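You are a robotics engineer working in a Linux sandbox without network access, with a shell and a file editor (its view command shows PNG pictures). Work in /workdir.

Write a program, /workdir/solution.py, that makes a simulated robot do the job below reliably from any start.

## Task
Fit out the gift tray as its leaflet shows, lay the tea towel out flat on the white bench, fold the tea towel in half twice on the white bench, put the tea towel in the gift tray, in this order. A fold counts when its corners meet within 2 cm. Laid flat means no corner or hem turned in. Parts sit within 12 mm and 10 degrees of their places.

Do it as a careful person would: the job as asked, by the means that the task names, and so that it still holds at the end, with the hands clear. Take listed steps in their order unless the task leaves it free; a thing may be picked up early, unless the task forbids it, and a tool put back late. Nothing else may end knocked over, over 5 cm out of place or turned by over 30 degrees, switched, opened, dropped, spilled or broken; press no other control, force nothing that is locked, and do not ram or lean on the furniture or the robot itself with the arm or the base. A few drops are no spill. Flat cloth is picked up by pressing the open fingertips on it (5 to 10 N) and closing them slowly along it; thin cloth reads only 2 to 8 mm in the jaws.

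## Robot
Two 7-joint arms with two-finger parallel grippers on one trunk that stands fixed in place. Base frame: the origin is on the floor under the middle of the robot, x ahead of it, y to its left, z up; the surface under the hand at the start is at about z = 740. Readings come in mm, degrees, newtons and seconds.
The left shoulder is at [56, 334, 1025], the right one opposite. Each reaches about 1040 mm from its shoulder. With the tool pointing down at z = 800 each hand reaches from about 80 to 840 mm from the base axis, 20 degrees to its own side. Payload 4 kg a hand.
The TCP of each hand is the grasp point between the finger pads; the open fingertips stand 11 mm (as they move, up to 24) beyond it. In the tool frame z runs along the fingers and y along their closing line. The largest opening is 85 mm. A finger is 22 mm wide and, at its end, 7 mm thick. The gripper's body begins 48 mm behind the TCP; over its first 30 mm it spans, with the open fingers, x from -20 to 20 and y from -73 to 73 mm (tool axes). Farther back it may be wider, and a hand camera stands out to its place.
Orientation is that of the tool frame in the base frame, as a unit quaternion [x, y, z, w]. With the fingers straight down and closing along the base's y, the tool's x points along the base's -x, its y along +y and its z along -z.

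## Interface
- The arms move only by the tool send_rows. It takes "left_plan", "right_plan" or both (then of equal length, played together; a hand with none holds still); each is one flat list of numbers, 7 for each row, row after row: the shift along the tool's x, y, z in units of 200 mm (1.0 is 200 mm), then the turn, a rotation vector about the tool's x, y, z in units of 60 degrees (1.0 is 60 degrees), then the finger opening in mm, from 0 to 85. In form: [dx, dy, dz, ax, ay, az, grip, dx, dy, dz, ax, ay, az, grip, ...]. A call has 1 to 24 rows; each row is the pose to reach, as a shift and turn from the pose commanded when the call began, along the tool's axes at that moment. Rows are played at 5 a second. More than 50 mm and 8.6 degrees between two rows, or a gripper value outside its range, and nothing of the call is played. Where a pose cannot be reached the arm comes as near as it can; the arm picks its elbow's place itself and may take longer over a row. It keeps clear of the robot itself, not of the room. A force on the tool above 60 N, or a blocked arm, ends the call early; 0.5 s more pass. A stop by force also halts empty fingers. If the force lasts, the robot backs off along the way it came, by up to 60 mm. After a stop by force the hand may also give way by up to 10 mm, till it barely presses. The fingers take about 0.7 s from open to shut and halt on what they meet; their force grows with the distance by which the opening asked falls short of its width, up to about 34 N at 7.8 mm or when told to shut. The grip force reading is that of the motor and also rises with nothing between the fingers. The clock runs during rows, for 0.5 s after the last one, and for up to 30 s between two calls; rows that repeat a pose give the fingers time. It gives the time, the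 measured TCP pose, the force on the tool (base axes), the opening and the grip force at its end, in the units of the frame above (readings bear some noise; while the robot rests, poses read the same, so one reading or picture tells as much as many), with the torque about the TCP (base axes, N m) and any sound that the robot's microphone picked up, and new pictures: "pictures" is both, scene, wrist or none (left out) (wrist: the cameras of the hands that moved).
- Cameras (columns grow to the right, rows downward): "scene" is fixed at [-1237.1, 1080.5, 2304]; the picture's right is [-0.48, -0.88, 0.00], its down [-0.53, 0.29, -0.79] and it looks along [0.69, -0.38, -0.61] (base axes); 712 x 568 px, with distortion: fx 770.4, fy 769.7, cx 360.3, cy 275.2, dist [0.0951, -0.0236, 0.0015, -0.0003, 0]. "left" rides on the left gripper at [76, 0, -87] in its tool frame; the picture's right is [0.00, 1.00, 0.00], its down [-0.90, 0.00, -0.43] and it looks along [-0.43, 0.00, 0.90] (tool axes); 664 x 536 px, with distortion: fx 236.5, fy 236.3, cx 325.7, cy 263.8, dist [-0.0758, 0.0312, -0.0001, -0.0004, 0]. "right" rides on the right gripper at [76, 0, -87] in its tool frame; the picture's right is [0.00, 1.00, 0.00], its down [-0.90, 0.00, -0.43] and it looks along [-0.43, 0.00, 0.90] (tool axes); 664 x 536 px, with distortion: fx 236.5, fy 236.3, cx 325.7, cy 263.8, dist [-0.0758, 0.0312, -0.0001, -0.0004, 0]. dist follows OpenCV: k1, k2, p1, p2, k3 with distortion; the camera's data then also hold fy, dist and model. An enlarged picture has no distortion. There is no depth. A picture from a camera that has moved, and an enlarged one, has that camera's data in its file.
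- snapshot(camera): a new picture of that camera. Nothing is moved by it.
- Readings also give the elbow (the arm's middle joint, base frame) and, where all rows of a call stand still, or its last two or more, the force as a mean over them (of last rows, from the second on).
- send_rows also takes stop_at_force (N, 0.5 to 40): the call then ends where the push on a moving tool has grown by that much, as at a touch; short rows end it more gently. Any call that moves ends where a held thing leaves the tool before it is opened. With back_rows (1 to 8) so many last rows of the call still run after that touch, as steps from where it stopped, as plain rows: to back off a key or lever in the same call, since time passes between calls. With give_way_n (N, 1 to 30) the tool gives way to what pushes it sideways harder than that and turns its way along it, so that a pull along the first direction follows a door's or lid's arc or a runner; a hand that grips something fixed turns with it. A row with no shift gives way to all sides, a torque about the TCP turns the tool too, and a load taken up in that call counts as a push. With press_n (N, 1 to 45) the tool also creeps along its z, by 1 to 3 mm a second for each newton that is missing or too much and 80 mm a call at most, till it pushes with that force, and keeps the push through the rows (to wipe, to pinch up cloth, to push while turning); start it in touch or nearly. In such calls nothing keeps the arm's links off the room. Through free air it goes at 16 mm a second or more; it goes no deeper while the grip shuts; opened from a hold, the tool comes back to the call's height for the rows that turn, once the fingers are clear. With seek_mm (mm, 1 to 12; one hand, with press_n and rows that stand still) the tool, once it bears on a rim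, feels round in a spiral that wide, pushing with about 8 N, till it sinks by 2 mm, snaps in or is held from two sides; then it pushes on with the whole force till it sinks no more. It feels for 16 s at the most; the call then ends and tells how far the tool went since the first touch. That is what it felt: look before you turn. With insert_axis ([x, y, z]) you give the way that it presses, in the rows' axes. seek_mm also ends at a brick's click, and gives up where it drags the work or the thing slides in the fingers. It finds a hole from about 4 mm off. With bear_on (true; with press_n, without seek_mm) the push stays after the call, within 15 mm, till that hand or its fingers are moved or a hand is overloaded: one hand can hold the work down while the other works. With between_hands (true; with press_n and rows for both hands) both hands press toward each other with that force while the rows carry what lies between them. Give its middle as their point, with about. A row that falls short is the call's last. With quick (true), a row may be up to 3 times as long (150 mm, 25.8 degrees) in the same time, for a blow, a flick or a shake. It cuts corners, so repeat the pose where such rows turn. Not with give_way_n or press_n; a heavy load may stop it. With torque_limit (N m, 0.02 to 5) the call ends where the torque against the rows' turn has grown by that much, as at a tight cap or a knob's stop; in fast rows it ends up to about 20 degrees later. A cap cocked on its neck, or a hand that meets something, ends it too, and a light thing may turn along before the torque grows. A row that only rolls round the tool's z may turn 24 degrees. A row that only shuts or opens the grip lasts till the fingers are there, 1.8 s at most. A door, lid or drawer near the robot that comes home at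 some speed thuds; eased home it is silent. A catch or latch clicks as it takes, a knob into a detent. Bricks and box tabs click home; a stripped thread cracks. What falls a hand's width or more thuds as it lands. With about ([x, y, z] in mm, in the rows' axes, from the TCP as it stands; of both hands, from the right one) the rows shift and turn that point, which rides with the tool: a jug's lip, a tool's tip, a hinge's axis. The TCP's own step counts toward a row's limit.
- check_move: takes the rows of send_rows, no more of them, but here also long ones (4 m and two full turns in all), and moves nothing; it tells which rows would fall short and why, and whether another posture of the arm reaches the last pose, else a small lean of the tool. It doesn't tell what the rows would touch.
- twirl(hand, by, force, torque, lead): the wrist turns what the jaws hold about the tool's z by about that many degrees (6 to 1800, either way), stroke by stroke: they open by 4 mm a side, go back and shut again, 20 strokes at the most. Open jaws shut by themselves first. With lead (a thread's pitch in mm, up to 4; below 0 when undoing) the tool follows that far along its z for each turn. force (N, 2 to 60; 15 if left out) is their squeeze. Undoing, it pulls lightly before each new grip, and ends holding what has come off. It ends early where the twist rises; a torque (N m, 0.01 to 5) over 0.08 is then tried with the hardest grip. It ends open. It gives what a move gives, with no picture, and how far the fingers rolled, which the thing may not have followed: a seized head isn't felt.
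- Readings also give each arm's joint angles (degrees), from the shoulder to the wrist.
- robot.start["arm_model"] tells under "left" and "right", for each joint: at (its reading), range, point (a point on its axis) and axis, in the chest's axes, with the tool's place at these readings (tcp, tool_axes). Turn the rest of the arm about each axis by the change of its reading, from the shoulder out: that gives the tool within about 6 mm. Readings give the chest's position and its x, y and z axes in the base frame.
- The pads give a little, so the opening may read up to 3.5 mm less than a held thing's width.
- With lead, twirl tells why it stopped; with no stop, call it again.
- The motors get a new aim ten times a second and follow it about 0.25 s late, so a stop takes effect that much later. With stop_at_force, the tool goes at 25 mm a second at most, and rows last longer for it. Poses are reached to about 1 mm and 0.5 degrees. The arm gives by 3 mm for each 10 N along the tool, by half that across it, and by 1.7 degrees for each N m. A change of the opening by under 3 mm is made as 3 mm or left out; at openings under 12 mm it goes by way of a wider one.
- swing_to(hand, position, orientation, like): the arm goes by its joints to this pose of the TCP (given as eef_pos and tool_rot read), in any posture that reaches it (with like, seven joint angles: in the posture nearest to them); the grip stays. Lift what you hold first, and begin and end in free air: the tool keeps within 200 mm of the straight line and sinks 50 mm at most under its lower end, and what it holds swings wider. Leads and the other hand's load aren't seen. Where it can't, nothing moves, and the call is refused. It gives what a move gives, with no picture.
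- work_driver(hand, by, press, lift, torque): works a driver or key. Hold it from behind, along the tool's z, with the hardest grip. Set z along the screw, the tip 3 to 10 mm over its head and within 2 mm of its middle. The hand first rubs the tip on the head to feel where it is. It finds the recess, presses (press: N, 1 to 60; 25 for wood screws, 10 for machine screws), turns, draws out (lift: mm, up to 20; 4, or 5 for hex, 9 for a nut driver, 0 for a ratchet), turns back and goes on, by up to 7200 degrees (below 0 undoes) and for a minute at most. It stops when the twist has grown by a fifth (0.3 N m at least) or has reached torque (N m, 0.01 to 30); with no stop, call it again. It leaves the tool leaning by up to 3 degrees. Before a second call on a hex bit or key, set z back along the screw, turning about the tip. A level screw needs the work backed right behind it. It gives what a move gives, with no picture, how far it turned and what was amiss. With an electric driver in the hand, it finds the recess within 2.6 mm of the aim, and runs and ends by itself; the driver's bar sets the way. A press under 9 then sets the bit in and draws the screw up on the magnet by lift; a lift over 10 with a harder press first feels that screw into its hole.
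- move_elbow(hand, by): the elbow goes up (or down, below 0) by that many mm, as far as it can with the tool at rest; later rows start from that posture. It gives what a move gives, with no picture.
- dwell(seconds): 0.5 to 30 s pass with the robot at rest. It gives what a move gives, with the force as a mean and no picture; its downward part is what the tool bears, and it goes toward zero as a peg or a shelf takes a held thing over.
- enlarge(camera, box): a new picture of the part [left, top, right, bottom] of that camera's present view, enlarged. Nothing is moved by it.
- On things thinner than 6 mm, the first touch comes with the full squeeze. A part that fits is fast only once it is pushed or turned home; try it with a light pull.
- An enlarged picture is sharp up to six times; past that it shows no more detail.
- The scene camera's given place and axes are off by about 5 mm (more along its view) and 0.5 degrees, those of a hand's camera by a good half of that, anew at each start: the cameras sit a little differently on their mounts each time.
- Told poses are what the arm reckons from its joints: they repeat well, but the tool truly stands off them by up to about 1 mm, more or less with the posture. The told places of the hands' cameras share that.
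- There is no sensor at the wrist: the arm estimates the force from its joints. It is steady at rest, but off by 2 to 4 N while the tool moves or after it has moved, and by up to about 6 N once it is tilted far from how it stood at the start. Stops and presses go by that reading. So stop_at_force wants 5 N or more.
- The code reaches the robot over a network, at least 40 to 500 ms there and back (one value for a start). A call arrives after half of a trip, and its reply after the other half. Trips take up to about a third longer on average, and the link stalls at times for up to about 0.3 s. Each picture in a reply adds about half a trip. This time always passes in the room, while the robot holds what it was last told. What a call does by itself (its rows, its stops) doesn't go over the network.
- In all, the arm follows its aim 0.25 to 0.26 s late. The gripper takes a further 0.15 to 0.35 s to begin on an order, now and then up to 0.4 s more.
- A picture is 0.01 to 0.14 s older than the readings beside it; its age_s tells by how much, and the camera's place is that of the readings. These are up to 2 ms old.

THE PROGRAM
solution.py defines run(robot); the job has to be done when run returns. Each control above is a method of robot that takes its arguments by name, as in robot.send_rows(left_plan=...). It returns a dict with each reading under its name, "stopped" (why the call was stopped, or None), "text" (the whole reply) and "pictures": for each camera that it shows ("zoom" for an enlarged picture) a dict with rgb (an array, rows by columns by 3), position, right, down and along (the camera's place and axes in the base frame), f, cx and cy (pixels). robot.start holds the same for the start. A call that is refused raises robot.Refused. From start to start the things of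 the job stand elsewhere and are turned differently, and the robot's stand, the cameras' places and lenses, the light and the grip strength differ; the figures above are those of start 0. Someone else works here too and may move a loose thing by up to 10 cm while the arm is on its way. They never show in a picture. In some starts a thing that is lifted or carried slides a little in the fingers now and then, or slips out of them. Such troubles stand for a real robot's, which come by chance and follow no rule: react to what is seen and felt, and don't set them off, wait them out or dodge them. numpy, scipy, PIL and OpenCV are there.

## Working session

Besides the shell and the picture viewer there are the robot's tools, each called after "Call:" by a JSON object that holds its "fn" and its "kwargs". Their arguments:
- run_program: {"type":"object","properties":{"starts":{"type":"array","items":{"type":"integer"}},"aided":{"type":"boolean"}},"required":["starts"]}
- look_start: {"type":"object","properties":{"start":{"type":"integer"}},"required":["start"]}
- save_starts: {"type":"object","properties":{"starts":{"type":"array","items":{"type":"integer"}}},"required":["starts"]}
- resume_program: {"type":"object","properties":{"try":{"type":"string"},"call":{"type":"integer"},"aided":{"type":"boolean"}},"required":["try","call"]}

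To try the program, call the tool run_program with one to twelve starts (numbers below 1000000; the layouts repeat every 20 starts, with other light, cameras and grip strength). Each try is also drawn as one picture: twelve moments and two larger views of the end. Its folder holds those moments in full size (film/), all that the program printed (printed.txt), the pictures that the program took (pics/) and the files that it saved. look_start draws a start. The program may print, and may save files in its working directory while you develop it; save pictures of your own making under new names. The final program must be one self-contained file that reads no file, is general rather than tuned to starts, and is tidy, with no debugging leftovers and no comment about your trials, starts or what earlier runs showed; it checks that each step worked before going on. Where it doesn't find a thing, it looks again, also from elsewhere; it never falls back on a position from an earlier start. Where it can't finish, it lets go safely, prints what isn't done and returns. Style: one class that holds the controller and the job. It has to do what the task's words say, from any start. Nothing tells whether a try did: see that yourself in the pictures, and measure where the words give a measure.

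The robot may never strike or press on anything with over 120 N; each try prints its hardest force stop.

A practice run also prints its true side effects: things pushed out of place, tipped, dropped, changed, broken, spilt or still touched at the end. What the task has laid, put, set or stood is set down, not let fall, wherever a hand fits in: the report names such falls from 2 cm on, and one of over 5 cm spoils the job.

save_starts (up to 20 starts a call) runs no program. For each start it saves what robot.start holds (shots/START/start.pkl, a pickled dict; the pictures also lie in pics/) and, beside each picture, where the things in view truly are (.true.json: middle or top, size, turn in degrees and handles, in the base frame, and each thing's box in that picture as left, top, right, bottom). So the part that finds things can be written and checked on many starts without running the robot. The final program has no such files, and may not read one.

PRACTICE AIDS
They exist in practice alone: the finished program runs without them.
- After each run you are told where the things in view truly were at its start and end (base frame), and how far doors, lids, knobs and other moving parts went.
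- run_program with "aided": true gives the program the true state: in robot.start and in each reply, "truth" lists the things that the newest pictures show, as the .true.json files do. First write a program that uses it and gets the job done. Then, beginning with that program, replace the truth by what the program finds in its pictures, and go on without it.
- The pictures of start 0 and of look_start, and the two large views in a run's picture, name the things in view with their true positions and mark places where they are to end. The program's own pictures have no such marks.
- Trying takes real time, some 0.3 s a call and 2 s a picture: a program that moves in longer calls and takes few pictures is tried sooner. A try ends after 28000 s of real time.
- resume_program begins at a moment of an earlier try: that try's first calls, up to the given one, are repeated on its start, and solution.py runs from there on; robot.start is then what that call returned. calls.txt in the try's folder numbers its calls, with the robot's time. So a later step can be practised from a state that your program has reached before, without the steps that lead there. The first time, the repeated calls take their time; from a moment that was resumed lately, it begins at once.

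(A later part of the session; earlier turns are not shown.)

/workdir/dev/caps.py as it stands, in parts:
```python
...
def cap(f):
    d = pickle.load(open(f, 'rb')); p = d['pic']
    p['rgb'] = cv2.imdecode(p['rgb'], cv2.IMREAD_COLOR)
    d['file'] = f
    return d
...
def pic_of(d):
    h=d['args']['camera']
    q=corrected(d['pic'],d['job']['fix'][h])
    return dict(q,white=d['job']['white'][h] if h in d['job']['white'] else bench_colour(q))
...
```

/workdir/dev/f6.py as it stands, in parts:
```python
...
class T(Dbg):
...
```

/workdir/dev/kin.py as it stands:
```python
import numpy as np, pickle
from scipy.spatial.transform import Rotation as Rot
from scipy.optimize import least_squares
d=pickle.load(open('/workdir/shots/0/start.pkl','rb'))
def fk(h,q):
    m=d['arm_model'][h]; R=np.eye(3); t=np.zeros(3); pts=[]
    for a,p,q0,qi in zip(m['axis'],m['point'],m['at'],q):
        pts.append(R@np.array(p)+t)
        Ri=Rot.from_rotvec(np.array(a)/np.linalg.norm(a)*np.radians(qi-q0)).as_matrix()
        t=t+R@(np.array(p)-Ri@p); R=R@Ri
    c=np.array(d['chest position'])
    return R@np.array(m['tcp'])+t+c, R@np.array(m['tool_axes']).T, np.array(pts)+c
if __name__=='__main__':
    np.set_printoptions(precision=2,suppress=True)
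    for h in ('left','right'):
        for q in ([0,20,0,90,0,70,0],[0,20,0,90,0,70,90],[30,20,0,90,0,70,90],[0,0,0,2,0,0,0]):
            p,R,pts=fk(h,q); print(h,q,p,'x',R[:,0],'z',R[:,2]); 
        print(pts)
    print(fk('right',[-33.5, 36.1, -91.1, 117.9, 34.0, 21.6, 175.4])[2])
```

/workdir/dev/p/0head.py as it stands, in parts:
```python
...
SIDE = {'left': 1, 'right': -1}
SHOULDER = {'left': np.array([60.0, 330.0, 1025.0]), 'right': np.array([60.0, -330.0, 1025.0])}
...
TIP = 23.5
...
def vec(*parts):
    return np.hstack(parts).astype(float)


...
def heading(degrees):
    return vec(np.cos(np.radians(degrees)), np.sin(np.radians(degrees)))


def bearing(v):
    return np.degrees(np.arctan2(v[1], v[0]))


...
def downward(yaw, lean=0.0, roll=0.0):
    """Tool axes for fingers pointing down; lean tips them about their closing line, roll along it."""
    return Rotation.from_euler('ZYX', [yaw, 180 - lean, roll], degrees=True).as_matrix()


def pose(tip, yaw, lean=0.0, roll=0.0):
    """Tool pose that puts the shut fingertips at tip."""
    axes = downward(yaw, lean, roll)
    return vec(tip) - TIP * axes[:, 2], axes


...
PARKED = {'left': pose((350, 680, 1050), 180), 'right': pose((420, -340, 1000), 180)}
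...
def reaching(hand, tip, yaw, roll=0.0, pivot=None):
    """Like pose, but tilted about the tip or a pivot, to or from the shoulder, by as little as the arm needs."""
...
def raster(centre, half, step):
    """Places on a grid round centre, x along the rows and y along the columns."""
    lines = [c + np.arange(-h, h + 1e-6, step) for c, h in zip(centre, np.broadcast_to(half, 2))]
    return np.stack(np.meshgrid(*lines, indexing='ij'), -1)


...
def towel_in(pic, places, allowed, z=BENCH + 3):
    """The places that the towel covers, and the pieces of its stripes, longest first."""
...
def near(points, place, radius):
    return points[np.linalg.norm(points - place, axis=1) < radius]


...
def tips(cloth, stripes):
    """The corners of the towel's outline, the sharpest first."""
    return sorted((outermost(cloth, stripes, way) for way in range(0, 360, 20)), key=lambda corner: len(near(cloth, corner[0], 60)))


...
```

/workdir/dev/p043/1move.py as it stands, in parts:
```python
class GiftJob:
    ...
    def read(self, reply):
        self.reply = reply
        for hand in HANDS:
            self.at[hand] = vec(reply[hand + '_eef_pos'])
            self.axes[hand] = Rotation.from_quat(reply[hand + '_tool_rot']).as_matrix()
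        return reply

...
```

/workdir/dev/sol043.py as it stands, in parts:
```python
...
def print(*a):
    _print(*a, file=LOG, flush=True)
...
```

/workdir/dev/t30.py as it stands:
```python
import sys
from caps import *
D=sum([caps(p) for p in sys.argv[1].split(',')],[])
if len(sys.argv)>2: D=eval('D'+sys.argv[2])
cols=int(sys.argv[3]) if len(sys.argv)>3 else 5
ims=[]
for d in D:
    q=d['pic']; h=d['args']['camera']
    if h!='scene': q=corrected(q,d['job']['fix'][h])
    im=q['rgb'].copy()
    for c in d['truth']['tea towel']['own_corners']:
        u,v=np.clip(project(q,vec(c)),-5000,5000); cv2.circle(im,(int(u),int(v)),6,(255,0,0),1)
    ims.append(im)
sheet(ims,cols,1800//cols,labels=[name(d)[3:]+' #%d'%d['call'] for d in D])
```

```bash
cd /workdir; sed -n '/^END/,$p' runs/048_start17/log.txt | head -60; ls runs/048_start17 | head -80
```

```text
END t 197.5 -90.0 ('div', '[0,71,10]', 0) ('pink', '[76,105,10]', 0) ('blue', '[-17,104,10]', 0) ('yellow', '[-92,106,10]', 0)
bench 232.05619922286064 6.934210288191281 486.0 shut 4
#105 t205 look [204,252] a37 [] | 0.27 [[185,254,1],[118,123,1],[337,149,2],[239,309,5]] [147,187,77,220,184,221]
#107   pinch l [228,272] y124 w10.4 f14
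#114 t227 hang True l[25,14,-16,42,7,83,51] [-145,-417,-366,19] x1 [[-20,48,-141],[35,-13,-417],[-35,-66,-368],[13,10,22]]
#120   grab r[-6,48,-16,121,-115,64,175] w2.0 len 417
#128 t255 hang True r[38,13,6,44,-3,82,56] [-364,3,-271,-482] x2 [[23,-36,-361],[-4,-22,4],[44,82,-270],[-82,7,-481]]
#134   grab l[-38,97,-71,136,11,-33,92] w2.0 len 482
      diagonal 514.6109758938042 [1.  1.  0.7 0.2 0.7 1.1 0.9 1.  1.3]
       [[331,372,148],[300,-3,323],[302,197,79],[300,556,321]] [415,432,254,316,190,560]
#150 t291 look [229,456] a0 ['368/60', '140/288'] | 0.57 [[193,393,1],[25,17,28],[246,208,7],[-14,539,-20]] [412,422,254,292,192,525]
      top stripe 368 slope 62
#152   pinch l [160,370] y151 w4.5 f5
#162   LAY +1 A gap press span 381 shake x2 [3 2] [[-14,249,-263],[-2,-178,-290]] -> [[-7,245,-264],[0,-183,-290]]
       press [True, True]
      [board [452 566 748] y-88 t0]
#171 t332 look [311,428] a2 ['429/2', '427/1'] | 0.99 [[339,494,2],[347,63,1],[36,58,2],[27,493,1]] [431,435,312,311,530,536]
#171 !! out of reach
#176 t338 look [311,428] a1 ['429/3', '427/1'] | 0.99 [[339,494,2],[347,63,1],[36,58,2],[27,493,1]] [431,435,312,311,530,536]
#176 !! out of reach
#181 t344 look [313,428] a1 ['429/1', '427/1'] | 0.99 [[339,494,2],[347,63,1],[36,58,2],[27,493,1]] [431,435,312,311,530,536]
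#181 !! out of reach
#186 t350 look [311,428] a1 ['429/2', '427/1'] | 0.99 [[339,494,2],[347,63,1],[36,58,2],[27,493,1]] [431,435,312,311,530,536]
#186 !! out of reach
calls.txt
cap001_searchtray.pkl
cap002_survey.pkl
cap003_survey.pkl
cap004_survey.pkl
cap005_survey.pkl
cap006_survey.pkl
cap007_survey.pkl
cap008_survey.pkl
cap009_finddivider.pkl
cap010_finddivider.pkl
cap011_finddivider.pkl
cap012_finddivider.pkl
cap013_fitindivider.pkl
cap014_viewtray.pkl
cap015_findbox.pkl
cap016_measurebox.pkl
cap017_fitinbox.pkl
cap018_viewtray.pkl
cap019_findbox.pkl
cap020_measurebox.pkl
cap021_fitinbox.pkl
cap022_viewtray.pkl
cap023_findbox.pkl
cap024_measurebox.pkl
cap025_fitinbox.pkl
cap026_viewtray.pkl
cap027_viewtray.pkl
cap028_measurebench.pkl
cap029_look.pkl
cap030_hang.pkl
cap031_hang.pkl
cap032_hangs.pkl
cap033_near.pkl
cap034_in.pkl
cap035_hang.pkl
cap036_hang.pkl
cap037_hangs.pkl
cap038_near.pkl
cap039_in.pkl
cap040_diag.pkl
cap041_look.pkl
cap042_hem.pkl
cap043_hem.pkl
cap044_look.pkl
cap045_look.pkl
cap046_look.pkl
cap047_look.pkl
film
film.png
log.txt
pics
printed.txt
solution.py
```

```bash
cd /workdir/dev; python3 t30.py '048_start17/cap03[0-9]*,048_start9/cap0[3-4]*hang.pkl' '[:15]' 5
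```

```text
(no output)
```

View /workdir/v/m.png

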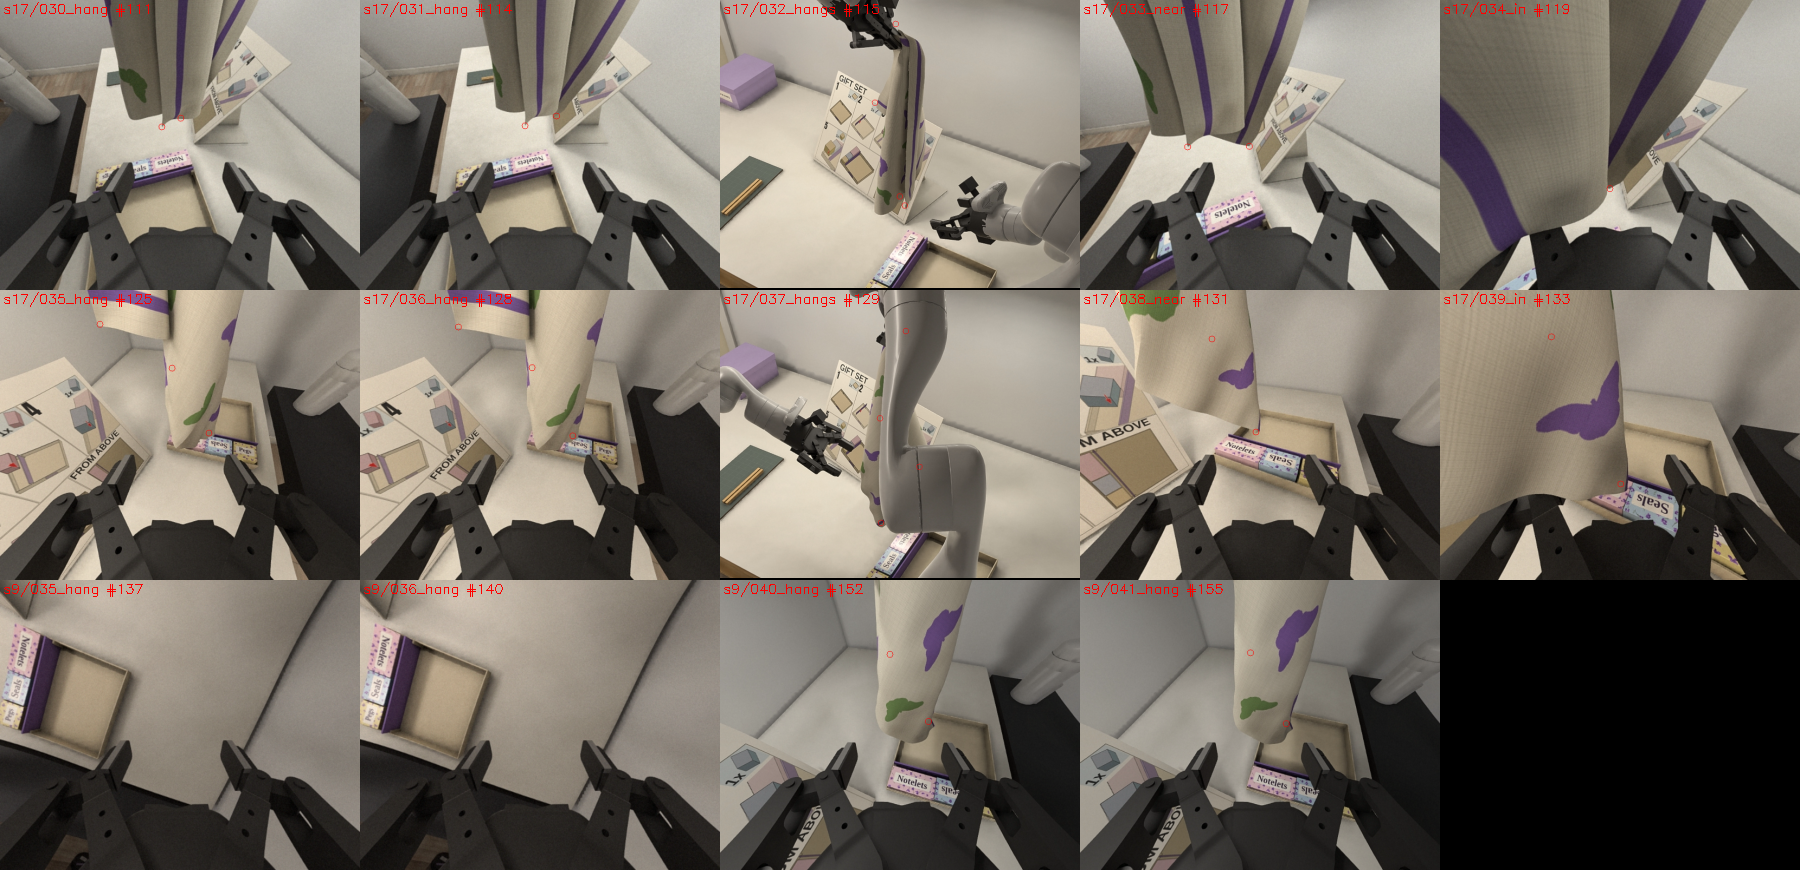

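```bash
cd /workdir/dev; cat > t34.py <<'E'
from kin import *
exec(open('p/0head.py').read())
np.set_printoptions(precision=0,suppress=True,linewidth=200)
LIM=np.array([175,126,175,145,175,117,175])
def ik(h,at,R,like,w=0.002):
    like=np.array(like,float)
    def e(q):
        p,A,_=fk(h,q); return np.r_[(p-at)/3,Rot.from_matrix(A.T@R).as_rotvec(degrees=True),w*(q-like)]
    lo=-LIM.astype(float); lo[3]=2
    r=least_squares(e,np.clip(like,lo+1,LIM-1),bounds=(lo,LIM)); p,A,pts=fk(h,r.x)
    return r.x,round(np.linalg.norm(r.fun[:6]),1),pts[3]
def level(at,way): return vec(at),downward(180+way,-90)
if __name__=='__main__':
  for h,place,way in (('left',vec(520,330),55),('right',vec(520,200),-65)):
    o='right' if h=='left' else 'left'; b=bearing(place-SHOULDER[h][:2])
    print('holder',h,b)
    for roll in (65,75,85):
      for z in (1525,1400,1300):
        for like in ([[-50,25,-70,70,30,60,60],[0,0,0,60,0,50,90]] if h=='left' else [[b,10,0,50,0,50,90],[b-30,20,-40,50,0,50,90]]):
            print('  ',roll,z,*ik(h,*pose(vec(place,z),180+b-SIDE[h]*90,0,SIDE[h]*roll),like))
    print('grabber',o)
    for nm,at in (('lookL',vec(place-193*heading(way)+55*heading(way+90),929)),('lookR',vec(place-193*heading(way)-55*heading(way+90),929)),('above',vec(place-193*heading(way),1050)),('grab',vec(place,1060)),('near',vec(place-100*heading(way),1060)),('far',vec(place+100*heading(way),1060))):
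        for like in ([[55,50,0,130,0,-90,0]] if o=='right' else [[-50,50,0,100,-100,90,0],[-70,70,-60,100,-50,60,0],[-70,70,-60,100,50,-60,0],[-50,50,0,100,100,-90,0]]):
            print('  ',nm,at,*ik(o,*level(at,way),like))
E
python3 t34.py
```

```text
holder left 0.0
   65 1525 [-40.  -9. -24.  52. -17.  72.  99.] 0.0 [   3.  290. 1440.]
   65 1525 [-0. -8.  0. 53. -0. 71. 90.] 0.0 [  -2.  335. 1441.]
   65 1400 [-21. -19. -10.  86. -16.  48. 102.] 0.0 [ -70.  287. 1423.]
   65 1400 [ -0. -19.   0.  87.  -0.  47.  90.] 0.0 [ -74.  335. 1424.]
   65 1300 [ -8. -22.  -4. 107.  -9.  30.  98.] 0.0 [ -95.  315. 1416.]
   65 1300 [ -0. -22.   0. 107.  -0.  30.  91.] 0.0 [ -95.  335. 1416.]
   75 1525 [-22. -17. -10.  71. -17.  52. 101.] 0.0 [ -54.  290. 1428.]
   75 1525 [ -0. -16.   0.  71.  -0.  50.  90.] 0.0 [ -58.  335. 1429.]
   75 1400 [ -3. -23.  -1. 100.  -4.  29.  93.] 0.0 [-107.  327. 1411.]
   75 1400 [  0. -23.   0. 100.  -0.  29.  90.] 0.0 [-107.  335. 1411.]
   75 1300 [  5. -25.   3. 119.  15.  12.  76.] 0.0 [-115.  352. 1407.]
   75 1300 [  0. -25.   0. 118.  -0.  11.  90.] 0.0 [-115.  336. 1407.]
   85 1525 [ -4. -21.  -1.  85.  -5.  31.  94.] 0.0 [ -94.  324. 1416.]
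   85 1525 [  0. -22.   0.  86.  -0.  31.  90.] 0.0 [ -94.  336. 1416.]
   85 1400 [  5. -26.   3. 111.  18.  10.  73.] 0.0 [-124.  353. 1402.]
   85 1400 [  0. -26.   0. 111.  -0.  10.  90.] 0.0 [-125.  336. 1403.]
   85 1300 [-14. -25.  -7. 129.  39. -12.  49.] 0.0 [-114.  293. 1406.]
   85 1300 [  0. -25.   0. 129.   0.  -9.  90.] 0.0 [-116.  336. 1407.]
grabber right
   lookL [364. 203. 929.] [  62.   60.   -4.  131.   -9. -101.    2.] 0.0 [ 234.  -11. 1237.]
   lookR [454. 140. 929.] [  48.   59.    4.  131.    9. -101.   -2.] 0.0 [ 306.  -64. 1238.]
   above [ 409.  172. 1050.] [ 55.  37.  -0. 134.  -0. -81.   0.] 0.0 [ 210. -126. 1361.]
   grab [ 520.  330. 1060.] [ 55.  47.   0.  96.  -0. -53.  -0.] 0.0 [ 239.  -80. 1312.]
   near [ 463.  248. 1060.] [ 55.  40.  -0. 117.  -0. -66.   0.] 0.0 [ 219. -112. 1348.]
   far [ 577.  412. 1060.] [ 55.  56.   1.  73.   0. -39.  -1.] 0.0 [ 263.  -44. 1258.]
holder right 49.0444855741811
   65 1525 [  53.   32.  116.    2. -113.   81.   90.] 3.3 [ 207. -159. 1380.]
   65 1525 [  53.   31.  113.    2. -109.   81.   90.] 3.3 [ 207. -159. 1381.]
   65 1400 [49. 14. -0. 55. -0. 45. 90.] 0.0 [ 133. -255. 1432.]
   65 1400 [ 30.  17. -31.  55.  19.  46.  80.] 0.0 [ 166. -277. 1429.]
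   65 1300 [48. 12. -0. 78. -0. 26. 90.] 0.0 [ 121. -269. 1437.]
   65 1300 [ 28.  14. -28.  77.  19.  27.  76.] 0.0 [ 148. -290. 1434.]
   75 1525 [49. 17.  0. 37. -0. 51. 90.] 0.0 [ 147. -239. 1426.]
   75 1525 [ 36.  19. -29.  36.  20.  52.  83.] 0.0 [ 175. -256. 1423.]
   75 1400 [48.  9. -0. 72. -0. 23. 90.] 0.0 [ 110. -282. 1440.]
   75 1400 [ 27.  11. -29.  71.  18.  24.  77.] 0.0 [ 134. -299. 1438.]
   75 1300 [48. 10. -1. 90. -0.  5. 90.] 0.0 [ 111. -281. 1440.]
   75 1300 [43. 10. -8. 90. 14.  5. 77.] 0.0 [ 116. -286. 1439.]
   85 1525 [49. 11. -0. 58. -0. 27. 90.] 0.0 [ 115. -275. 1438.]
   85 1525 [ 29.  13. -29.  57.  19.  27.  78.] 0.0 [ 140. -293. 1436.]
   85 1400 [48.  8. -1. 85. -0.  3. 90.] 0.0 [ 102. -292. 1442.]
   85 1400 [45.  8. -4. 85. 10.  3. 81.] 0.0 [ 104. -294. 1442.]
   85 1300 [ 48.  10.  -1. 100.   0. -15.  90.] 0.0 [ 114. -277. 1439.]
   85 1300 [ 30.  12. -23. 100. -14. -16. 107.] 0.0 [ 135. -294. 1437.]
grabber left
   lookL [488. 398. 929.] [-68.  66. -28. 102. -53.  77. 153.] 0.0 [ 199.  687. 1200.]
   lookL [488. 398. 929.] [-90. 101. -83. 101.   8.  53.  96.] 0.0 [ 51. 744. 951.]
   lookL [488. 398. 929.] [-66.  65. -24. 102. 125. -80. -25.] 0.0 [ 212.  677. 1208.]
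   lookL [488. 398. 929.] [-48.  61.   2. 102. 113. -98. -15.] 0.0 [ 301.  608. 1230.]
   lookR [389. 352. 929.] [-88.  72. -44. 120. -37.  58. 151.] 0.0 [  66.  729. 1159.]
   lookR [389. 352. 929.] [-103.  105.  -81.  119.   17.   47.   91.] 0.0 [-42. 726. 925.]
   lookR [389. 352. 929.] [-75.  63. -24. 120. 130. -73. -13.] 0.0 [ 153.  692. 1219.]
   lookR [389. 352. 929.] [-54.  59.   4. 121. 121. -93.   1.] 0.0 [ 267.  624. 1243.]
   above [ 438.  375. 1050.] [-72.  46. -28. 113. -57.  85. 150.] 0.0 [ 147.  619. 1318.]
   above [ 438.  375. 1050.] [-95.  92. -95. 113.   5.  48.  83.] 0.0 [   9.  748. 1015.]
   above [ 438.  375. 1050.] [-76.  48. -35. 113. 125. -81. -33.] 0.0 [ 128.  634. 1307.]
   above [ 438.  375. 1050.] [ -51.   42.    2.  114.  115. -102.  -21.] 0.0 [ 231.  553. 1337.]
   grab [ 520.  200. 1060.] [-32.  39. -11. 123. -89.  83. 161.] 0.0 [ 278.  475. 1354.]
   grab [ 520.  200. 1060.] [-69.  90. -95. 121.  14.  13.  73.] 0.0 [ 197.  728. 1032.]
   grab [ 520.  200. 1060.] [-58.  51. -50. 122. 100. -55. -22.] 0.0 [ 223.  610. 1293.]
   grab [ 520.  200. 1060.] [-33.  39. -11. 122.  91. -83. -19.] 0.0 [ 277.  477. 1354.]
   near [ 478.  291. 1060.] [-55.  41. -20. 120. -72.  83. 156.] 0.0 [ 214.  556. 1345.]
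   near [ 478.  291. 1060.] [-84.  91. -96. 119.   8.  31.  78.] 0.0 [  91.  750. 1021.]
   near [ 478.  291. 1060.] [-69.  48. -42. 119. 114. -68. -30.] 0.0 [ 164.  620. 1311.]
   near [ 478.  291. 1060.] [-43.  39.  -4. 120. 105. -93. -21.] 0.0 [ 249.  514. 1353.]
   far [ 562.  109. 1060.] [ -11.   39.   -2.  120. -104.   83.  160.] 0.0 [ 318.  383. 1353.]
   far [ 562.  109. 1060.] [-54.  87. -92. 119.  18.  -0.  68.] 0.0 [ 299.  675. 1054.]
   far [ 562.  109. 1060.] [-46.  56. -58. 119.  85. -42. -12.] 0.0 [ 294.  587. 1263.]
   far [ 562.  109. 1060.] [-22.  40. -18. 120.  78. -74. -18.] 0.0 [ 310.  437. 1346.]
```

```bash
cd /workdir; for k in 0 2 3 6 8 9 13 14 18 19; do echo "== $k"; sed -n '/^END/,$p' runs/048_start$k/log.txt | grep -E "LAY|look|top stripe|pinch" | cut -c1-170 | grep -B2 -A1 LAY | grep -v '^--'; done
```

```text
== 0
#153 t348 look [132,459] a0 ['170/258', '112/316'] | 0.38 [[147,385,3],[25,13,33],[76,230,21],[49,513,8]] [392,284,161,223,171,501]
#155   pinch l [113,361] y152 w2.7 f6
#166   LAY +1 A gap air span 367 shake x2 [3 2] [[-79,140,-203],[13,40,-139]] -> [[-74,136,-204],[57,-2,-140]]
#174 t398 look [238,411] a1 ['255/173', '125/303'] | 0.38 [[343,474,1],[311,60,6],[220,210,1],[91,429,16]] [415,254,256,175,291,429]
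== 2
      top stripe 402 slope 61
#167   pinch l [193,378] y152 w2.9 f6
#176   LAY +1 A flat air span 394 shake z [3 2] [[-8,202,-267],[23,-225,-201]] -> [[-11,209,-267],[-36,-217,-219]]
#184 t376 look [273,434] a1 ['411/17', '167/261'] | 0.83 [[338,464,1],[352,51,1],[79,18,3],[64,438,1]] [413,420,275,274,515,482]
#186   pinch l [83,421] y181 w2.3 f20 r [92,71] y181 w3.2 f7
#194   LAY -1 A flat press span 355 shake z [0 1] [[9,206,-265],[14,-222,-266]] -> [[10,204,-267],[18,-225,-265]]
#203 t422 look [272,431] a1 ['426/2', '409/19'] | 0.85 [[284,452,2],[281,21,1],[24,36,1],[12,436,1]] [431,400,272,257,490,494]
#205   pinch l [269,411] y181 w4.0 f6 r [265,64] y176 w7.5 f12
#221   LAY +1 A gap air span 415 shake x2 [1 2] [[19,127,-349],[12,95,-348]] -> [[17,135,-348],[17,104,-349]]
#228 t466 look [331,164] a-5 ['112/316'] | 0.24 [[343,471,7],[137,393,16],[197,399,9],[52,523,12]] [220,190,295,60,162,155]
== 3
      top stripe 317 slope 52
#155   pinch l [209,302] y145 w2.8 f9
#165   LAY +1 A gap press span 344 shake z [3 2] [[-19,96,-256],[4,-181,-48]] -> [[-20,94,-255],[4,-178,-47]]
#174 t347 look [296,406] a14 ['377/51', '298/130'] | 0.69 [[330,466,1],[321,36,2],[285,58,1],[32,365,7]] [430,397,314,42,410,437]
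      top stripe 275 slope 48
#223   pinch l [172,265] y136 w2.8 f7
#232   LAY +1 A gap air span 285 shake z [3 2] [[-11,150,-266],[-2,-88,-227]] -> [[-11,149,-266],[1,-90,-227]]
#240 t495 look [300,365] a5 ['334/94', '240/188'] | 0.74 [[335,435,1],[319,48,1],[142,144,4],[22,389,1]] [387,272,316,201,349,452]
== 6
#207 t449 look [135,493] a0 [] | 0.32 [[21,550,2],[69,222,5],[24,14,30],[151,394,2]] [331,401,203,214,536,190]
#209   pinch l [115,371] y150 w3.2 f5
#219   LAY +1 A gap press span 368 shake x2 [0 1] [[-45,150,-266],[-3,-69,-58]] -> [[-55,159,-266],[-6,-77,-64]]
#228 t496 look [290,408] a1 ['171/257', '110/318'] | 0.48 [[41,428,1],[248,176,1],[294,71,18],[348,486,1]] [326,418,312,115,437,325]
      top stripe 380 slope 57
#280   pinch l [195,353] y147 w3.6 f6
#289   LAY +1 A gap air span 372 shake z [2 3] [[-33,237,-254],[38,-174,-230]] -> [[-31,238,-254],[33,-175,-231]]
#297 t636 look [297,409] a1 ['420/8', '292/136'] | 0.82 [[324,77,1],[337,459,1],[35,492,15],[107,74,1]] [382,424,217,304,505,448]
== 8
#165 t336 look [172,462] a0 ['237/191', '222/206'] | 0.45 [[190,406,3],[23,19,16],[88,164,1],[-4,525,-21]] [421,373,229,159,262,508]
#167   pinch l [159,378] y156 w2.8 f10
#176   LAY +1 A flat press span 381 shake x1 [3 2] [[-29,198,-265],[-4,-222,-216]] -> [[-32,197,-265],[-5,-224,-216]]
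#185 t381 look [286,430] a3 ['353/75'] | 0.85 [[335,487,1],[327,59,1],[102,35,1],[33,426,1]] [428,397,308,226,508,470]
#187   pinch l [82,454] y273 w2.8 f10 r [106,66] y273 w3.2 f12
#197   LAY -1 B flat press span 406 shake x1 [0 1] [[3,231,-237],[0,-188,-282]] -> [[-13,231,-237],[-10,-186,-282]]
#206 t430 look [276,431] a7 ['430/1'] | 0.8 [[261,488,2],[326,60,1],[41,25,1],[16,433,1]] [432,408,251,287,512,485]
#208   pinch l [230,461] y280 w2.8 f7 r [304,101] y189 w2.4 f38
#216   LAY +1 A gap press span 371 shake x2 [3 2] [[-7,207,-249],[-46,-201,-279]] -> [[-4,208,-251],[-39,-199,-281]]
#225 t477 look [305,434] a-7 ['424/4', '360/68'] | 0.97 [[348,433,1],[305,52,3],[22,46,7],[72,469,1]] [383,425,278,283,506,477]
#227   pinch l [105,448] y261 w3.2 f5 r [61,64] y262 w2.8 f10
#236   LAY -1 B flat air span 399 shake x2 [0 1] [[-3,214,-266],[-22,-187,-255]] -> [[1,216,-266],[-19,-190,-257]]
#244 t521 look [268,438] a2 ['421/12'] | 0.82 [[307,467,3],[295,62,1],[42,34,1],[25,450,1]] [405,416,282,254,507,472]
#246   pinch l [276,448] y274 w2.8 f16 r [284,65] y271 w2.4 f12
#255   LAY +1 B gap air span 394 shake x1 [3 2] [[-9,201,-270],[-4,-228,-267]] -> [[-13,200,-270],[1,-229,-267]]
#263 t567 look [277,435] a0 ['427/2', '140/288'] | 0.9 [[310,455,2],[284,35,3],[26,19,5],[24,452,2]] [420,433,286,258,520,491]
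#265   pinch l [40,408] y177 w2.0 f37 r [45,67] y181 w2.4 f12
#272   LAY -1 A flat air span 336 shake z [0 1] [[57,228,-251],[0,-179,-276]] -> [[44,237,-250],[-7,-178,-276]]
#280 t611 look [266,429] a2 ['342/86'] | 0.8 [[250,480,1],[268,73,1],[16,45,1],[26,438,1]] [407,393,227,253,493,437]
#282   pinch l [242,459] y271 w3.2 f6 r [271,93] y181 w2.8 f18
#291   LAY +1 A gap air span 379 shake x2 [3 2] [[9,193,-233],[-42,-228,-228]] -> [[10,195,-233],[-34,-229,-229]]
#299 t656 look [291,429] a-1 ['426/4', '201/227'] | 0.89 [[302,442,1],[327,46,1],[54,35,3],[83,463,1]] [396,428,220,273,476,483]
#301   pinch l [115,442] y263 w2.8 f9 r [92,54] y268 w2.4 f38
#310   LAY -1 B flat air span 401 shake z [0 1] [[-6,212,-266],[-12,-195,-254]] -> [[-4,212,-266],[-12,-195,-254]]
#318 t701 look [276,437] a-0 ['421/13'] | 0.87 [[307,464,1],[300,55,1],[65,29,1],[65,459,8]] [409,430,242,236,497,467]
#320   pinch l [277,443] y273 w2.8 f7 r [283,61] y271 w3.2 f10
#329   LAY +1 B flat press span 393 shake x1 [3 2] [[10,202,-263],[-6,-225,-258]] -> [[6,202,-264],[-6,-225,-257]]
#338 t749 look [283,440] a2 ['427/13'] | 0.91 [[340,466,1],[328,49,1],[74,20,1],[59,453,4]] [417,433,281,255,519,485]
#340   pinch l [89,430] y271 w2.4 f15 r [100,42] y271 w2.8 f16
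#348   LAY -1 B flat press span 395 shake x1 [0 1] [[0,223,-238],[-6,-200,-224]] -> [[0,224,-239],[-6,-200,-224]]
#357 t795 look [242,439] a-0 [] | 0.75 [[229,474,1],[243,55,1],[17,35,1],[47,462,7]] [419,428,182,226,487,451]
#359   pinch l [242,433] y179 w5.6 f24 r [240,83] y179 w3.2 f9
#367   LAY +1 A flat air span 354 shake x1 [3 2] [[-5,219,-221],[-12,-207,-256]] -> [[-22,222,-220],[-29,-208,-258]]
#375 t839 look [279,431] a-2 ['204/224'] | 0.84 [[309,417,1],[332,59,1],[69,40,1],[116,466,3]] [358,428,199,263,446,460]
#377   pinch l [109,452] y268 w3.6 f8 r [96,62] y268 w2.4 f38
#386   LAY -1 B flat air span 401 shake x1 [0 1] [[-2,205,-252],[-17,-212,-230]] -> [[-12,205,-251],[-17,-214,-230]]
#394 t884 look [248,435] a-1 [] | 0.78 [[254,454,1],[239,29,6],[57,32,1],[63,461,1]] [425,429,191,182,465,466]
#396   pinch l [266,415] y178 w4.4 f38 r [259,63] y178 w2.8 f7
#403   LAY +1 A gap air span 348 shake x1 [3 2] [[-4,214,-224],[-32,-214,-233]] -> [[-14,217,-225],[-40,-213,-232]]
#411 t928 look [253,432] a0 [] | 0.82 [[313,428,1],[295,43,6],[89,32,1],[99,464,1]] [385,432,217,206,454,464]
#413   pinch l [116,441] y270 w2.8 f7 r [118,53] y270 w2.8 f5
#422   LAY -1 B flat press span 401 shake x1 [0 1] [[0,209,-250],[-19,-205,-218]] -> [[-23,208,-249],[-24,-207,-218]]
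#431 t974 look [250,439] a0 [] | 0.76 [[251,459,1],[236,35,11],[85,38,1],[29,469,1]] [424,434,222,151,452,480]
#433   pinch l [240,439] y270 w3.2 f11 r [242,49] y270 w4.0 f37
#442   LAY +1 B flat press span 402 shake x2 [3 2] [[3,230,-220],[3,-204,-232]] -> [[5,230,-220],[-2,-206,-235]]
#451 t1018 look [246,438] a-2 [] | 0.78 [[318,457,2],[295,35,15],[92,40,1],[108,477,8]] [422,437,211,203,474,479]
#453   pinch l [132,453] y268 w2.8 f8 r [120,62] y267 w3.6 f13
#460   LAY -1 B flat air span 389 shake x1 [0 1] [[-16,215,-235],[-20,-205,-217]] -> [[-35,215,-233],[-27,-206,-217]]
#468 t1059 look [233,439] a-3 [] | 0.72 [[233,462,1],[230,37,9],[29,29,1],[105,457,1]] [425,434,128,201,478,438]
#470   pinch l [247,436] y266 w4.0 f37 r [228,47] y266 w4.0 f11
#479   LAY +1 B flat press span 399 shake z [3 2] [[12,223,-236],[8,-212,-235]] -> [[13,223,-236],[9,-212,-236]]
#488 t1106 look [237,440] a1 [] | 0.77 [[307,468,11],[301,55,16],[96,32,1],[85,467,1]] [413,435,222,206,484,465]
#490   pinch l [109,448] y270 w2.8 f9 r [113,57] y270 w4.0 f14
#498   LAY -1 B flat air span 395 shake x2 [0 1] [[-16,225,-228],[-22,-195,-234]] -> [[-12,226,-230],[-20,-196,-237]]
#506 t1151 look [243,445] a2 [] | 0.73 [[254,473,1],[251,46,10],[44,26,1],[99,456,1]] [427,433,155,208,493,437]
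#508   pinch l [234,453] y271 w2.8 f7 r [249,62] y272 w3.2 f38
#518   LAY +1 B flat air span 407 shake x2 [3 2] [[11,214,-232],[-7,-216,-237]] -> [[8,216,-234],[-10,-216,-238]]
#526 t1197 look [231,437] a-1 [] | 0.75 [[268,462,1],[293,41,18],[83,31,1],[91,467,1]] [422,436,177,210,469,471]
#528   pinch l [117,445] y269 w2.8 f7 r [112,56] y269 w2.4 f38
#536   LAY -1 B flat air span 395 shake z [0 1] [[-14,220,-231],[-6,-205,-222]] -> [[-12,218,-232],[-9,-206,-220]]
== 9
      top stripe 243 slope 60
#182   pinch l [133,377] y152 w2.8 f8
#190   LAY +1 A gap air span 365 shake x2 [1 0] [[-17,204,-258],[12,-212,-242]] -> [[-23,201,-258],[18,-215,-242]]
#198 t446 look [308,429] a2 ['434/12', '414/17'] | 0.96 [[47,23,9],[28,450,1],[332,464,1],[319,52,1]] [427,412,273,304,525,493]
#200   pinch l [54,447] y279 w2.8 f7 r [84,47] y274 w2.4 f42
#209   LAY -1 B flat press span 402 shake z [2 3] [[-7,200,-272],[-17,-214,-236]] -> [[-7,199,-273],[-16,-215,-235]]
#218 t499 look [277,435] a-4 ['421/14', '333/95'] | 0.88 [[10,25,10],[31,451,1],[313,448,1],[254,29,1]] [426,423,244,282,520,477]
#237 t536 look [277,435] a-4 ['421/15', '326/102'] | 0.88 [[10,25,10],[31,451,1],[313,448,1],[254,29,1]] [426,423,244,282,520,477]
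#239   pinch l [277,429] y268 w2.8 f9 r [250,48] y263 w4.0 f42
#248   LAY +1 B gap air span 394 shake x2 [1 0] [[-1,190,-268],[-18,-237,-236]] -> [[-3,191,-268],[-16,-238,-236]]
#256 t584 look [276,435] a0 ['430/4'] | 0.89 [[42,11,7],[30,442,1],[303,449,1],[291,38,19]] [431,411,250,273,509,481]
== 13
#236 t485 look [202,486] a0 ['172/256', '134/294'] | 0.46 [[220,340,7],[35,24,1],[13,190,33],[30,531,7]] [366,342,269,170,256,507]
#238   pinch l [180,326] y138 w2.7 f6
#247   LAY +1 A gap air span 344 shake z [3 2] [[-54,200,-274],[-35,-59,-60]] -> [[-40,200,-275],[-34,-59,-62]]
#255 t531 look [302,400] a6 ['194/234', '179/249'] | 0.52 [[347,465,1],[350,94,4],[232,190,12],[35,475,1]] [371,346,312,152,298,494]
#300 t641 look [231,457] a-5 ['222/206', '123/305'] | 0.44 [[267,313,3],[26,13,34],[96,193,28],[54,501,32]] [386,310,285,193,210,488]
#302   pinch l [229,300] y138 w2.7 f7
#313   LAY +1 A flat air span 363 shake x1 [3 2] [[-29,189,-265],[-36,-143,-101]] -> [[-22,190,-266],[-31,-147,-105]]
#321 t689 look [289,403] a4 ['167/261', '116/312'] | 0.62 [[334,467,1],[310,64,1],[225,100,1],[34,453,1]] [403,401,300,92,382,476]
== 14
      top stripe 338 slope 53
#157   pinch l [210,348] y145 w3.6 f5
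#166   LAY +1 A flat press span 377 shake x1 [3 2] [[0,207,-265],[39,-192,-228]] -> [[-3,207,-265],[-1,-219,-233]]
#175 t376 look [288,433] a4 ['421/17'] | 0.89 [[337,498,1],[355,78,2],[109,46,1],[76,475,1]] [420,430,262,248,506,485]
#177   pinch l [88,464] y273 w3.2 f7 r [117,77] y273 w7.2 f11
#186   LAY -1 B flat air span 397 shake z [0 1] [[10,226,-239],[-15,-203,-262]] -> [[11,226,-238],[-14,-203,-262]]
#194 t423 look [278,450] a1 ['432/2'] | 0.85 [[300,492,1],[334,58,1],[66,33,1],[86,468,1]] [435,435,215,269,515,479]
#196   pinch l [286,450] y184 w3.2 f6 r [312,99] y183 w3.2 f6
#203   LAY +1 A gap press span 349 shake z [3 2] [[2,208,-257],[-13,-219,-264]] -> [[-1,210,-257],[-8,-220,-267]]
#212 t470 look [309,432] a-0 ['429/2', '429/1'] | 1.0 [[340,482,3],[340,49,1],[29,41,1],[28,476,2]] [433,435,312,311,539,528]
#214   pinch l [44,436] y177 w6.8 f7 r [50,87] y181 w7.2 f11
#221   LAY -1 A flat air span 339 shake x2 [0 1] [[21,229,-253],[-5,-196,-285]] -> [[29,228,-252],[-7,-196,-286]]
#229 t514 look [309,445] a-1 ['430/1', '396/32'] | 0.93 [[297,497,3],[326,65,1],[15,54,1],[30,461,2]] [432,407,269,311,525,494]
#231   pinch l [283,458] y184 w3.2 f5 r [306,107] y181 w3.2 f6
#238   LAY +1 A gap air span 349 shake z [3 2] [[-11,206,-259],[-4,-210,-266]] -> [[-18,205,-260],[-9,-211,-265]]
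#246 t559 look [309,427] a-1 ['427/2', '412/16'] | 0.99 [[340,468,4],[335,47,1],[26,44,1],[29,473,2]] [421,429,311,309,527,524]
#248   pinch l [66,452] y262 w2.8 f3 r [59,63] y272 w2.8 f6
#257   LAY -1 B flat press span 402 shake z [0 1] [[13,211,-272],[-9,-217,-270]] -> [[11,211,-272],[-11,-215,-270]]
#266 t610 look [307,430] a0 ['429/0', '408/20'] | 0.99 [[329,481,4],[335,44,1],[26,44,1],[24,472,1]] [437,428,305,309,531,529]
#268   pinch l [313,439] y183 w3.6 f4 r [318,88] y176 w3.2 f7
#276   LAY +1 A gap press span 354 shake z [3 2] [[-5,211,-264],[-5,-217,-266]] -> [[-6,210,-266],[-10,-218,-266]]
#285 t657 look [309,432] a0 ['430/1', '429/3'] | 0.99 [[341,482,3],[341,49,1],[29,47,1],[28,477,2]] [433,430,313,312,535,530]
#287   pinch l [45,442] y180 w4.0 f5 r [46,89] y180 w2.8 f8
#295   LAY -1 A flat air span 357 shake z [0 1] [[29,209,-263],[25,-217,-260]] -> [[32,209,-264],[21,-217,-260]]
#303 t706 look [295,428] a-0 ['426/2', '390/38'] | 0.92 [[314,473,3],[311,45,1],[1,62,1],[20,464,1]] [428,402,294,310,516,510]
#364 t851 look [228,495] a0 ['342/86', '111/317'] | 0.54 [[25,18,13],[239,367,30],[6,556,5],[84,223,13]] [409,342,213,301,538,212]
#366   pinch l [224,349] y171 w3.2 f4
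#374   LAY +1 A gap air span 376 shake x1 [2 3] [[-67,188,-298],[-25,-219,-221]] -> [[-75,190,-296],[-33,-221,-232]]
#382 t895 look [306,427] a1 ['429/0', '403/25'] | 0.95 [[335,63,1],[331,474,2],[32,491,4],[56,56,1]] [411,435,279,299,524,500]
#384   pinch l [67,470] y270 w3.6 f6 r [92,80] y276 w2.4 f4
#392   LAY -1 B flat press span 397 shake z [1 0] [[0,195,-257],[16,-226,-258]] -> [[0,196,-257],[14,-226,-258]]
#401 t946 look [306,459] a-1 ['429/12', '426/3'] | 0.98 [[331,38,1],[318,460,1],[20,475,3],[18,47,1]] [422,428,313,298,536,510]
#403   pinch l [294,447] y285 w8.8 f20 r [296,59] y270 w3.2 f5
#411   LAY +1 B flat air span 390 shake x1 [2 3] [[-25,242,-242],[8,-185,-267]] -> [[-32,242,-241],[-11,-186,-267]]
#419 t993 look [297,435] a-1 ['433/1', '423/9'] | 0.94 [[334,52,1],[313,475,1],[41,498,9],[30,65,1]] [423,433,304,273,533,498]
== 18
#154 t301 look [142,491] a0 ['148/280', '148/280'] | 0.46 [[157,386,1],[31,24,2],[3,184,29],[21,548,1]] [383,365,211,164,255,524]
#156   pinch l [124,365] y146 w8.0 f15
#166   LAY +1 A gap press span 364 shake x2 [3 1] [[-31,258,-193],[5,-188,-21]] -> [[-27,251,-196],[3,-188,-22]]
#175 t342 look [192,450] a28 ['210/218', '176/252'] | 0.44 [[335,469,1],[328,80,7],[278,252,10],[119,504,11]] [389,297,219,179,224,472]
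#227 t451 look [133,460] a0 ['145/283'] | 0.4 [[95,260,27],[60,517,3],[146,378,1],[26,14,19]] [260,383,255,163,131,504]
#229   pinch l [111,357] y149 w6.4 f14
#241   LAY +1 A gap air span 370 shake z [1 0] [[-67,206,-222],[26,61,-165]] -> [[-69,205,-223],[26,61,-165]]
#249 t493 look [239,399] a0 ['175/253'] | 0.39 [[181,317,2],[95,471,1],[344,463,4],[317,54,23]] [176,410,296,249,218,472]
== 19
#157 t317 look [136,480] a0 ['108/320'] | 0.37 [[151,373,5],[24,15,39],[39,210,6],[29,513,1]] [381,303,185,198,197,499]
#159   pinch l [117,351] y145 w2.9 f6
#170   LAY +1 A gap air span 357 shake x2 [3 2] [[-82,135,-215],[2,37,-138]] -> [[-54,121,-230],[51,-12,-134]]
#178 t363 look [233,401] a2 ['255/173'] | 0.39 [[340,462,1],[336,56,8],[216,202,1],[93,425,1]] [406,254,249,189,288,441]
```

```bash
cd /workdir/dev; cat > t35.py <<'E'
from t34 import *
def sweep(h,a,b):
    pts=[fk(h,np.array(a)+s*(np.array(b)-a)) for s in np.linspace(0,1,7)]
    for p,A,J in pts: print('      tip',p+TIP*A[:,2],'elbow',J[3])
b=0
for roll in (70,):
  for z in (1525,1450,1300):
    for like in ([-70,32,-110,70,70,90,30],[-70,32,-110,70,30,90,90],[-90,25,-100,70,30,90,90]):
        print(roll,z,*ik('left',*pose(vec(520,330,z),90,0,roll),like,0.01))
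print('pinch-lift',*ik('left',*reaching('left',vec(450,300,1160),130),[-46,29,-78,90,29,85,100]))
print('abreastL',*ik('left',*reaching('left',vec(480,415,1300),110),[-60,29,-90,70,29,85,100]))
print('abreastR',*ik('right',*reaching('right',vec(480,135,1300),270),[48,20,0,60,0,70,60]))
print('abreastR',*ik('right',*reaching('right',vec(480,135,1250),270),[48,20,0,60,0,70,60]))
print('park R',*ik('right',*PARKED['right'],[0,20,0,90,0,70,0]))
q,_,_=ik('left',*level(vec(438,375,1050),-65),[-80,70,-60,110,-25,60,125],0.01); print('lookL',q)
a,_,_=ik('left',*reaching('left',vec(480,545,1300),110),[-60,29,-90,70,29,85,100]); print(a); sweep('left',a,q)
q,_,_=ik('right',*level(vec(409,172,1050),55),[55,37,0,134,0,-81,0]); print('lookR',q)
a,_,_=ik('right',*PARKED['right'],[0,20,0,90,0,70,0]); sweep('right',a,q)
a,_,_=ik('right',*reaching('right',vec(480,5,1300),270),[48,20,0,60,0,70,60]); print(a); sweep('right',a,q)
E
python3 t35.py
cat > t36.py <<'E'
from caps import *
n=0
for run in ('046','047','048'):
  for f in sorted(glob.glob('/workdir/runs/%s_start*'%run)):
    D=sorted(glob.glob(f+'/cap*_look.pkl'))
    if not D: continue
    d=cap(D[0]); q=pic_of(d); j=d['job']; P=raster((j["edge"]+210,j["side"]+300),(210,298),1.5)
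    D1=cap(D[1])['job'] if len(D)>1 else j; foot=D1['foot']
    cl,st=towel_in(q,P,P[...,0]<j["edge"]+np.polyval(foot,np.clip(P[...,1]-j["side"],20,370))+4)
    if not len(cl): continue
    c=np.array(d['truth']['tea towel']['own_corners'])
    T=[k for k in tips(cl,st) if k[0][0]<j['edge']+np.polyval(foot,np.clip(k[0][1]-j['side'],20,370))-25]
    out=[];seen=[]
    for k in T:
        if any(np.linalg.norm(k[0]-s)<20 for s in seen): continue
        seen.append(k[0]); dd=np.linalg.norm(c[:,:2]-k[0],axis=1); out.append('c%d:%d(%d)'%(dd.argmin(),dd.min(),len(near(cl,k[0],60))))
    print(f[-11:],*out[:4])
E
python3 t36.py
```

```text
70 1525 [ -72.   26. -144.   61.   76.   85.   56.] 0.0 [ 100.  509. 1404.]
70 1525 [ -93.   21. -142.   61.   56.   73.   62.] 0.0 [  36.  476. 1419.]
70 1525 [-101.   19. -143.   61.   48.   70.   65.] 0.0 [  17.  458. 1424.]
70 1450 [ -75.   34. -148.   81.   80.   83.   43.] 0.0 [ 103.  559. 1376.]
70 1450 [ -96.   28. -147.   81.   64.   67.   49.] 0.0 [  24.  523. 1397.]
70 1450 [-106.   26. -148.   81.   56.   62.   54.] 0.0 [  -5.  499. 1405.]
70 1300 [ -76.   44. -145.  112.   89.   78.   22.] 0.0 [ 113.  617. 1328.]
70 1300 [ -87.   40. -144.  112.   84.   66.   23.] 0.0 [  56.  598. 1350.]
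70 1300 [-101.   35. -145.  112.   78.   53.   26.] 0.0 [  -2.  561. 1372.]
pinch-lift [-35.  19. -60.  67.  17. 102.  30.] 0.0 [ 165.  412. 1424.]
abreastL [-54.  18. -77.  47.  29. 108.  65.] 0.0 [ 126.  437. 1427.]
abreastR [49. 19.  3. 44. -2. 79. 43.] 0.0 [ 156. -227. 1421.]
abreastR [49. 23.  3. 44. -2. 82. 43.] 0.0 [ 173. -208. 1411.]
park R [ -2.   9.   0. 101.  -0.  70.   2.] 0.0 [ 125. -337. 1441.]
lookL [-92.  67. -67. 113. -35.  58. 125.]
[-61.  23. -75.  42.  36. 108.  79.]
      tip [ 480.  545. 1300.] elbow [ 129.  472. 1415.]
      tip [ 501.  531. 1197.] elbow [ 135.  522. 1392.]
      tip [ 499.  496. 1112.] elbow [ 132.  571. 1362.]
      tip [ 484.  449. 1058.] elbow [ 119.  616. 1328.]
      tip [ 469.  404. 1037.] elbow [  98.  656. 1288.]
      tip [ 457.  371. 1038.] elbow [  69.  689. 1244.]
      tip [ 448.  354. 1050.] elbow [  35.  714. 1196.]
lookR [ 55.  37.  -0. 134.  -0. -81.   0.]
      tip [ 420. -340. 1000.] elbow [ 125. -337. 1441.]
      tip [ 512. -268.  954.] elbow [ 158. -322. 1434.]
      tip [ 573. -170.  932.] elbow [ 187. -296. 1424.]
      tip [595. -60. 934.] elbow [ 209. -261. 1412.]
      tip [574.  47. 957.] elbow [ 221. -219. 1397.]
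      tip [513. 135. 997.] elbow [ 221. -173. 1380.]
      tip [ 422.  191. 1050.] elbow [ 210. -125. 1361.]
[41. 15.  5. 43. -2. 93. 53.]
      tip [ 480.    5. 1300.] elbow [ 148. -260. 1430.]
      tip [ 551.   97. 1230.] elbow [ 164. -239. 1422.]
      tip [ 586.  169. 1160.] elbow [ 177. -218. 1413.]
      tip [ 584.  216. 1098.] elbow [ 188. -195. 1402.]
      tip [ 551.  236. 1055.] elbow [ 198. -172. 1390.]
      tip [ 494.  226. 1037.] elbow [ 205. -149. 1376.]
      tip [ 422.  191. 1050.] elbow [ 210. -125. 1361.]
/046_start0 c3:13(1237) c2:59(1336) c1:3(1694) c2:18(1737)
/046_start1 c3:35(1692) c1:6(1773) c0:51(1815) c3:38(1953)
046_start10 c1:2(1657) c0:67(1813) c1:28(1847) c0:36(1890)
046_start13 c3:3(1503) c1:3(1634) c0:47(1697) c0:59(1778)
046_start14 c3:20(1446) c0:61(1749) c0:49(1811) c0:38(1875)
046_start17 c3:6(1319) c1:2(1752) c0:44(1765) c2:28(1890)
/046_start2 c1:2(1392) c0:60(1660) c3:21(1724) c2:19(1822)
/046_start3 c3:3(1333) c1:5(1695) c0:35(2022) c0:62(2059)
/046_start6 c1:5(1469) c0:48(1670) c3:17(1880) c1:55(2124)
/046_start7 c0:73(1330) c1:2(1712) c0:17(2032) c1:79(2100)
/046_start8 c1:58(1316) c1:23(1529) c1:22(1918) c0:43(2011)
/046_start9 c3:6(1214) c0:44(1874) c1:16(1922) c0:25(1961)
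/047_start0 c3:12(1228) c2:58(1355) c2:37(1662) c1:4(1721)
/047_start1 c3:34(1684) c1:3(1778) c0:50(1815) c3:38(1917)
047_start13 c3:4(1494) c1:1(1639) c0:46(1695) c0:58(1810)
047_start14 c3:21(1467) c0:61(1710) c0:48(1832) c1:6(1861)
047_start17 c3:5(1329) c0:45(1781) c1:3(1783) c2:28(1895)
047_start18 c2:50(1470) c3:14(1665) c1:44(1759) c0:38(1783)
047_start19 c3:7(1234) c0:66(1628) c1:2(1698) c0:47(1813)
/047_start2 c1:1(1424) c0:62(1649) c3:21(1715) c2:19(1848)
/047_start3 c3:3(1333) c1:5(1700) c1:25(1903) c0:36(2050)
/047_start6 c0:318(593) c0:280(1076)
/047_start8 c1:59(1267) c3:1(1390) c1:24(1532) c0:28(1797)
/047_start9 c3:5(1245) c1:35(1853) c1:6(1879) c0:46(1896)
/048_start0 c3:6(1229) c2:58(1347) c1:2(1699) c2:18(1733)
/048_start1 c3:36(1688) c1:7(1754) c0:53(1778) c3:36(1920)
048_start13 c3:3(1490) c1:1(1627) c0:52(1717) c0:37(1863)
048_start14 c3:21(1463) c0:63(1740) c0:48(1813) c1:4(1874)
048_start17 c3:6(1323) c1:6(1774) c0:52(1802) c2:29(1891)
048_start18 c2:51(1422) c3:14(1670) c0:41(1775) c1:44(1784)
048_start19 c3:9(1218) c0:48(1627) c1:1(1649) c0:66(1720)
/048_start2 c1:1(1472) c3:48(1656) c0:63(1667) c3:20(1731)
/048_start3 c3:4(1382) c1:8(1726) c0:34(2038) c0:24(2078)
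/048_start6 c2:80(1412) c1:4(1469) c0:48(1674) c3:17(1864)
/048_start8 c1:59(1277) c1:24(1501) c0:50(1910) c1:22(1939)
/048_start9 c3:6(1219) c0:42(1894) c1:5(1917) c0:26(1964)
```

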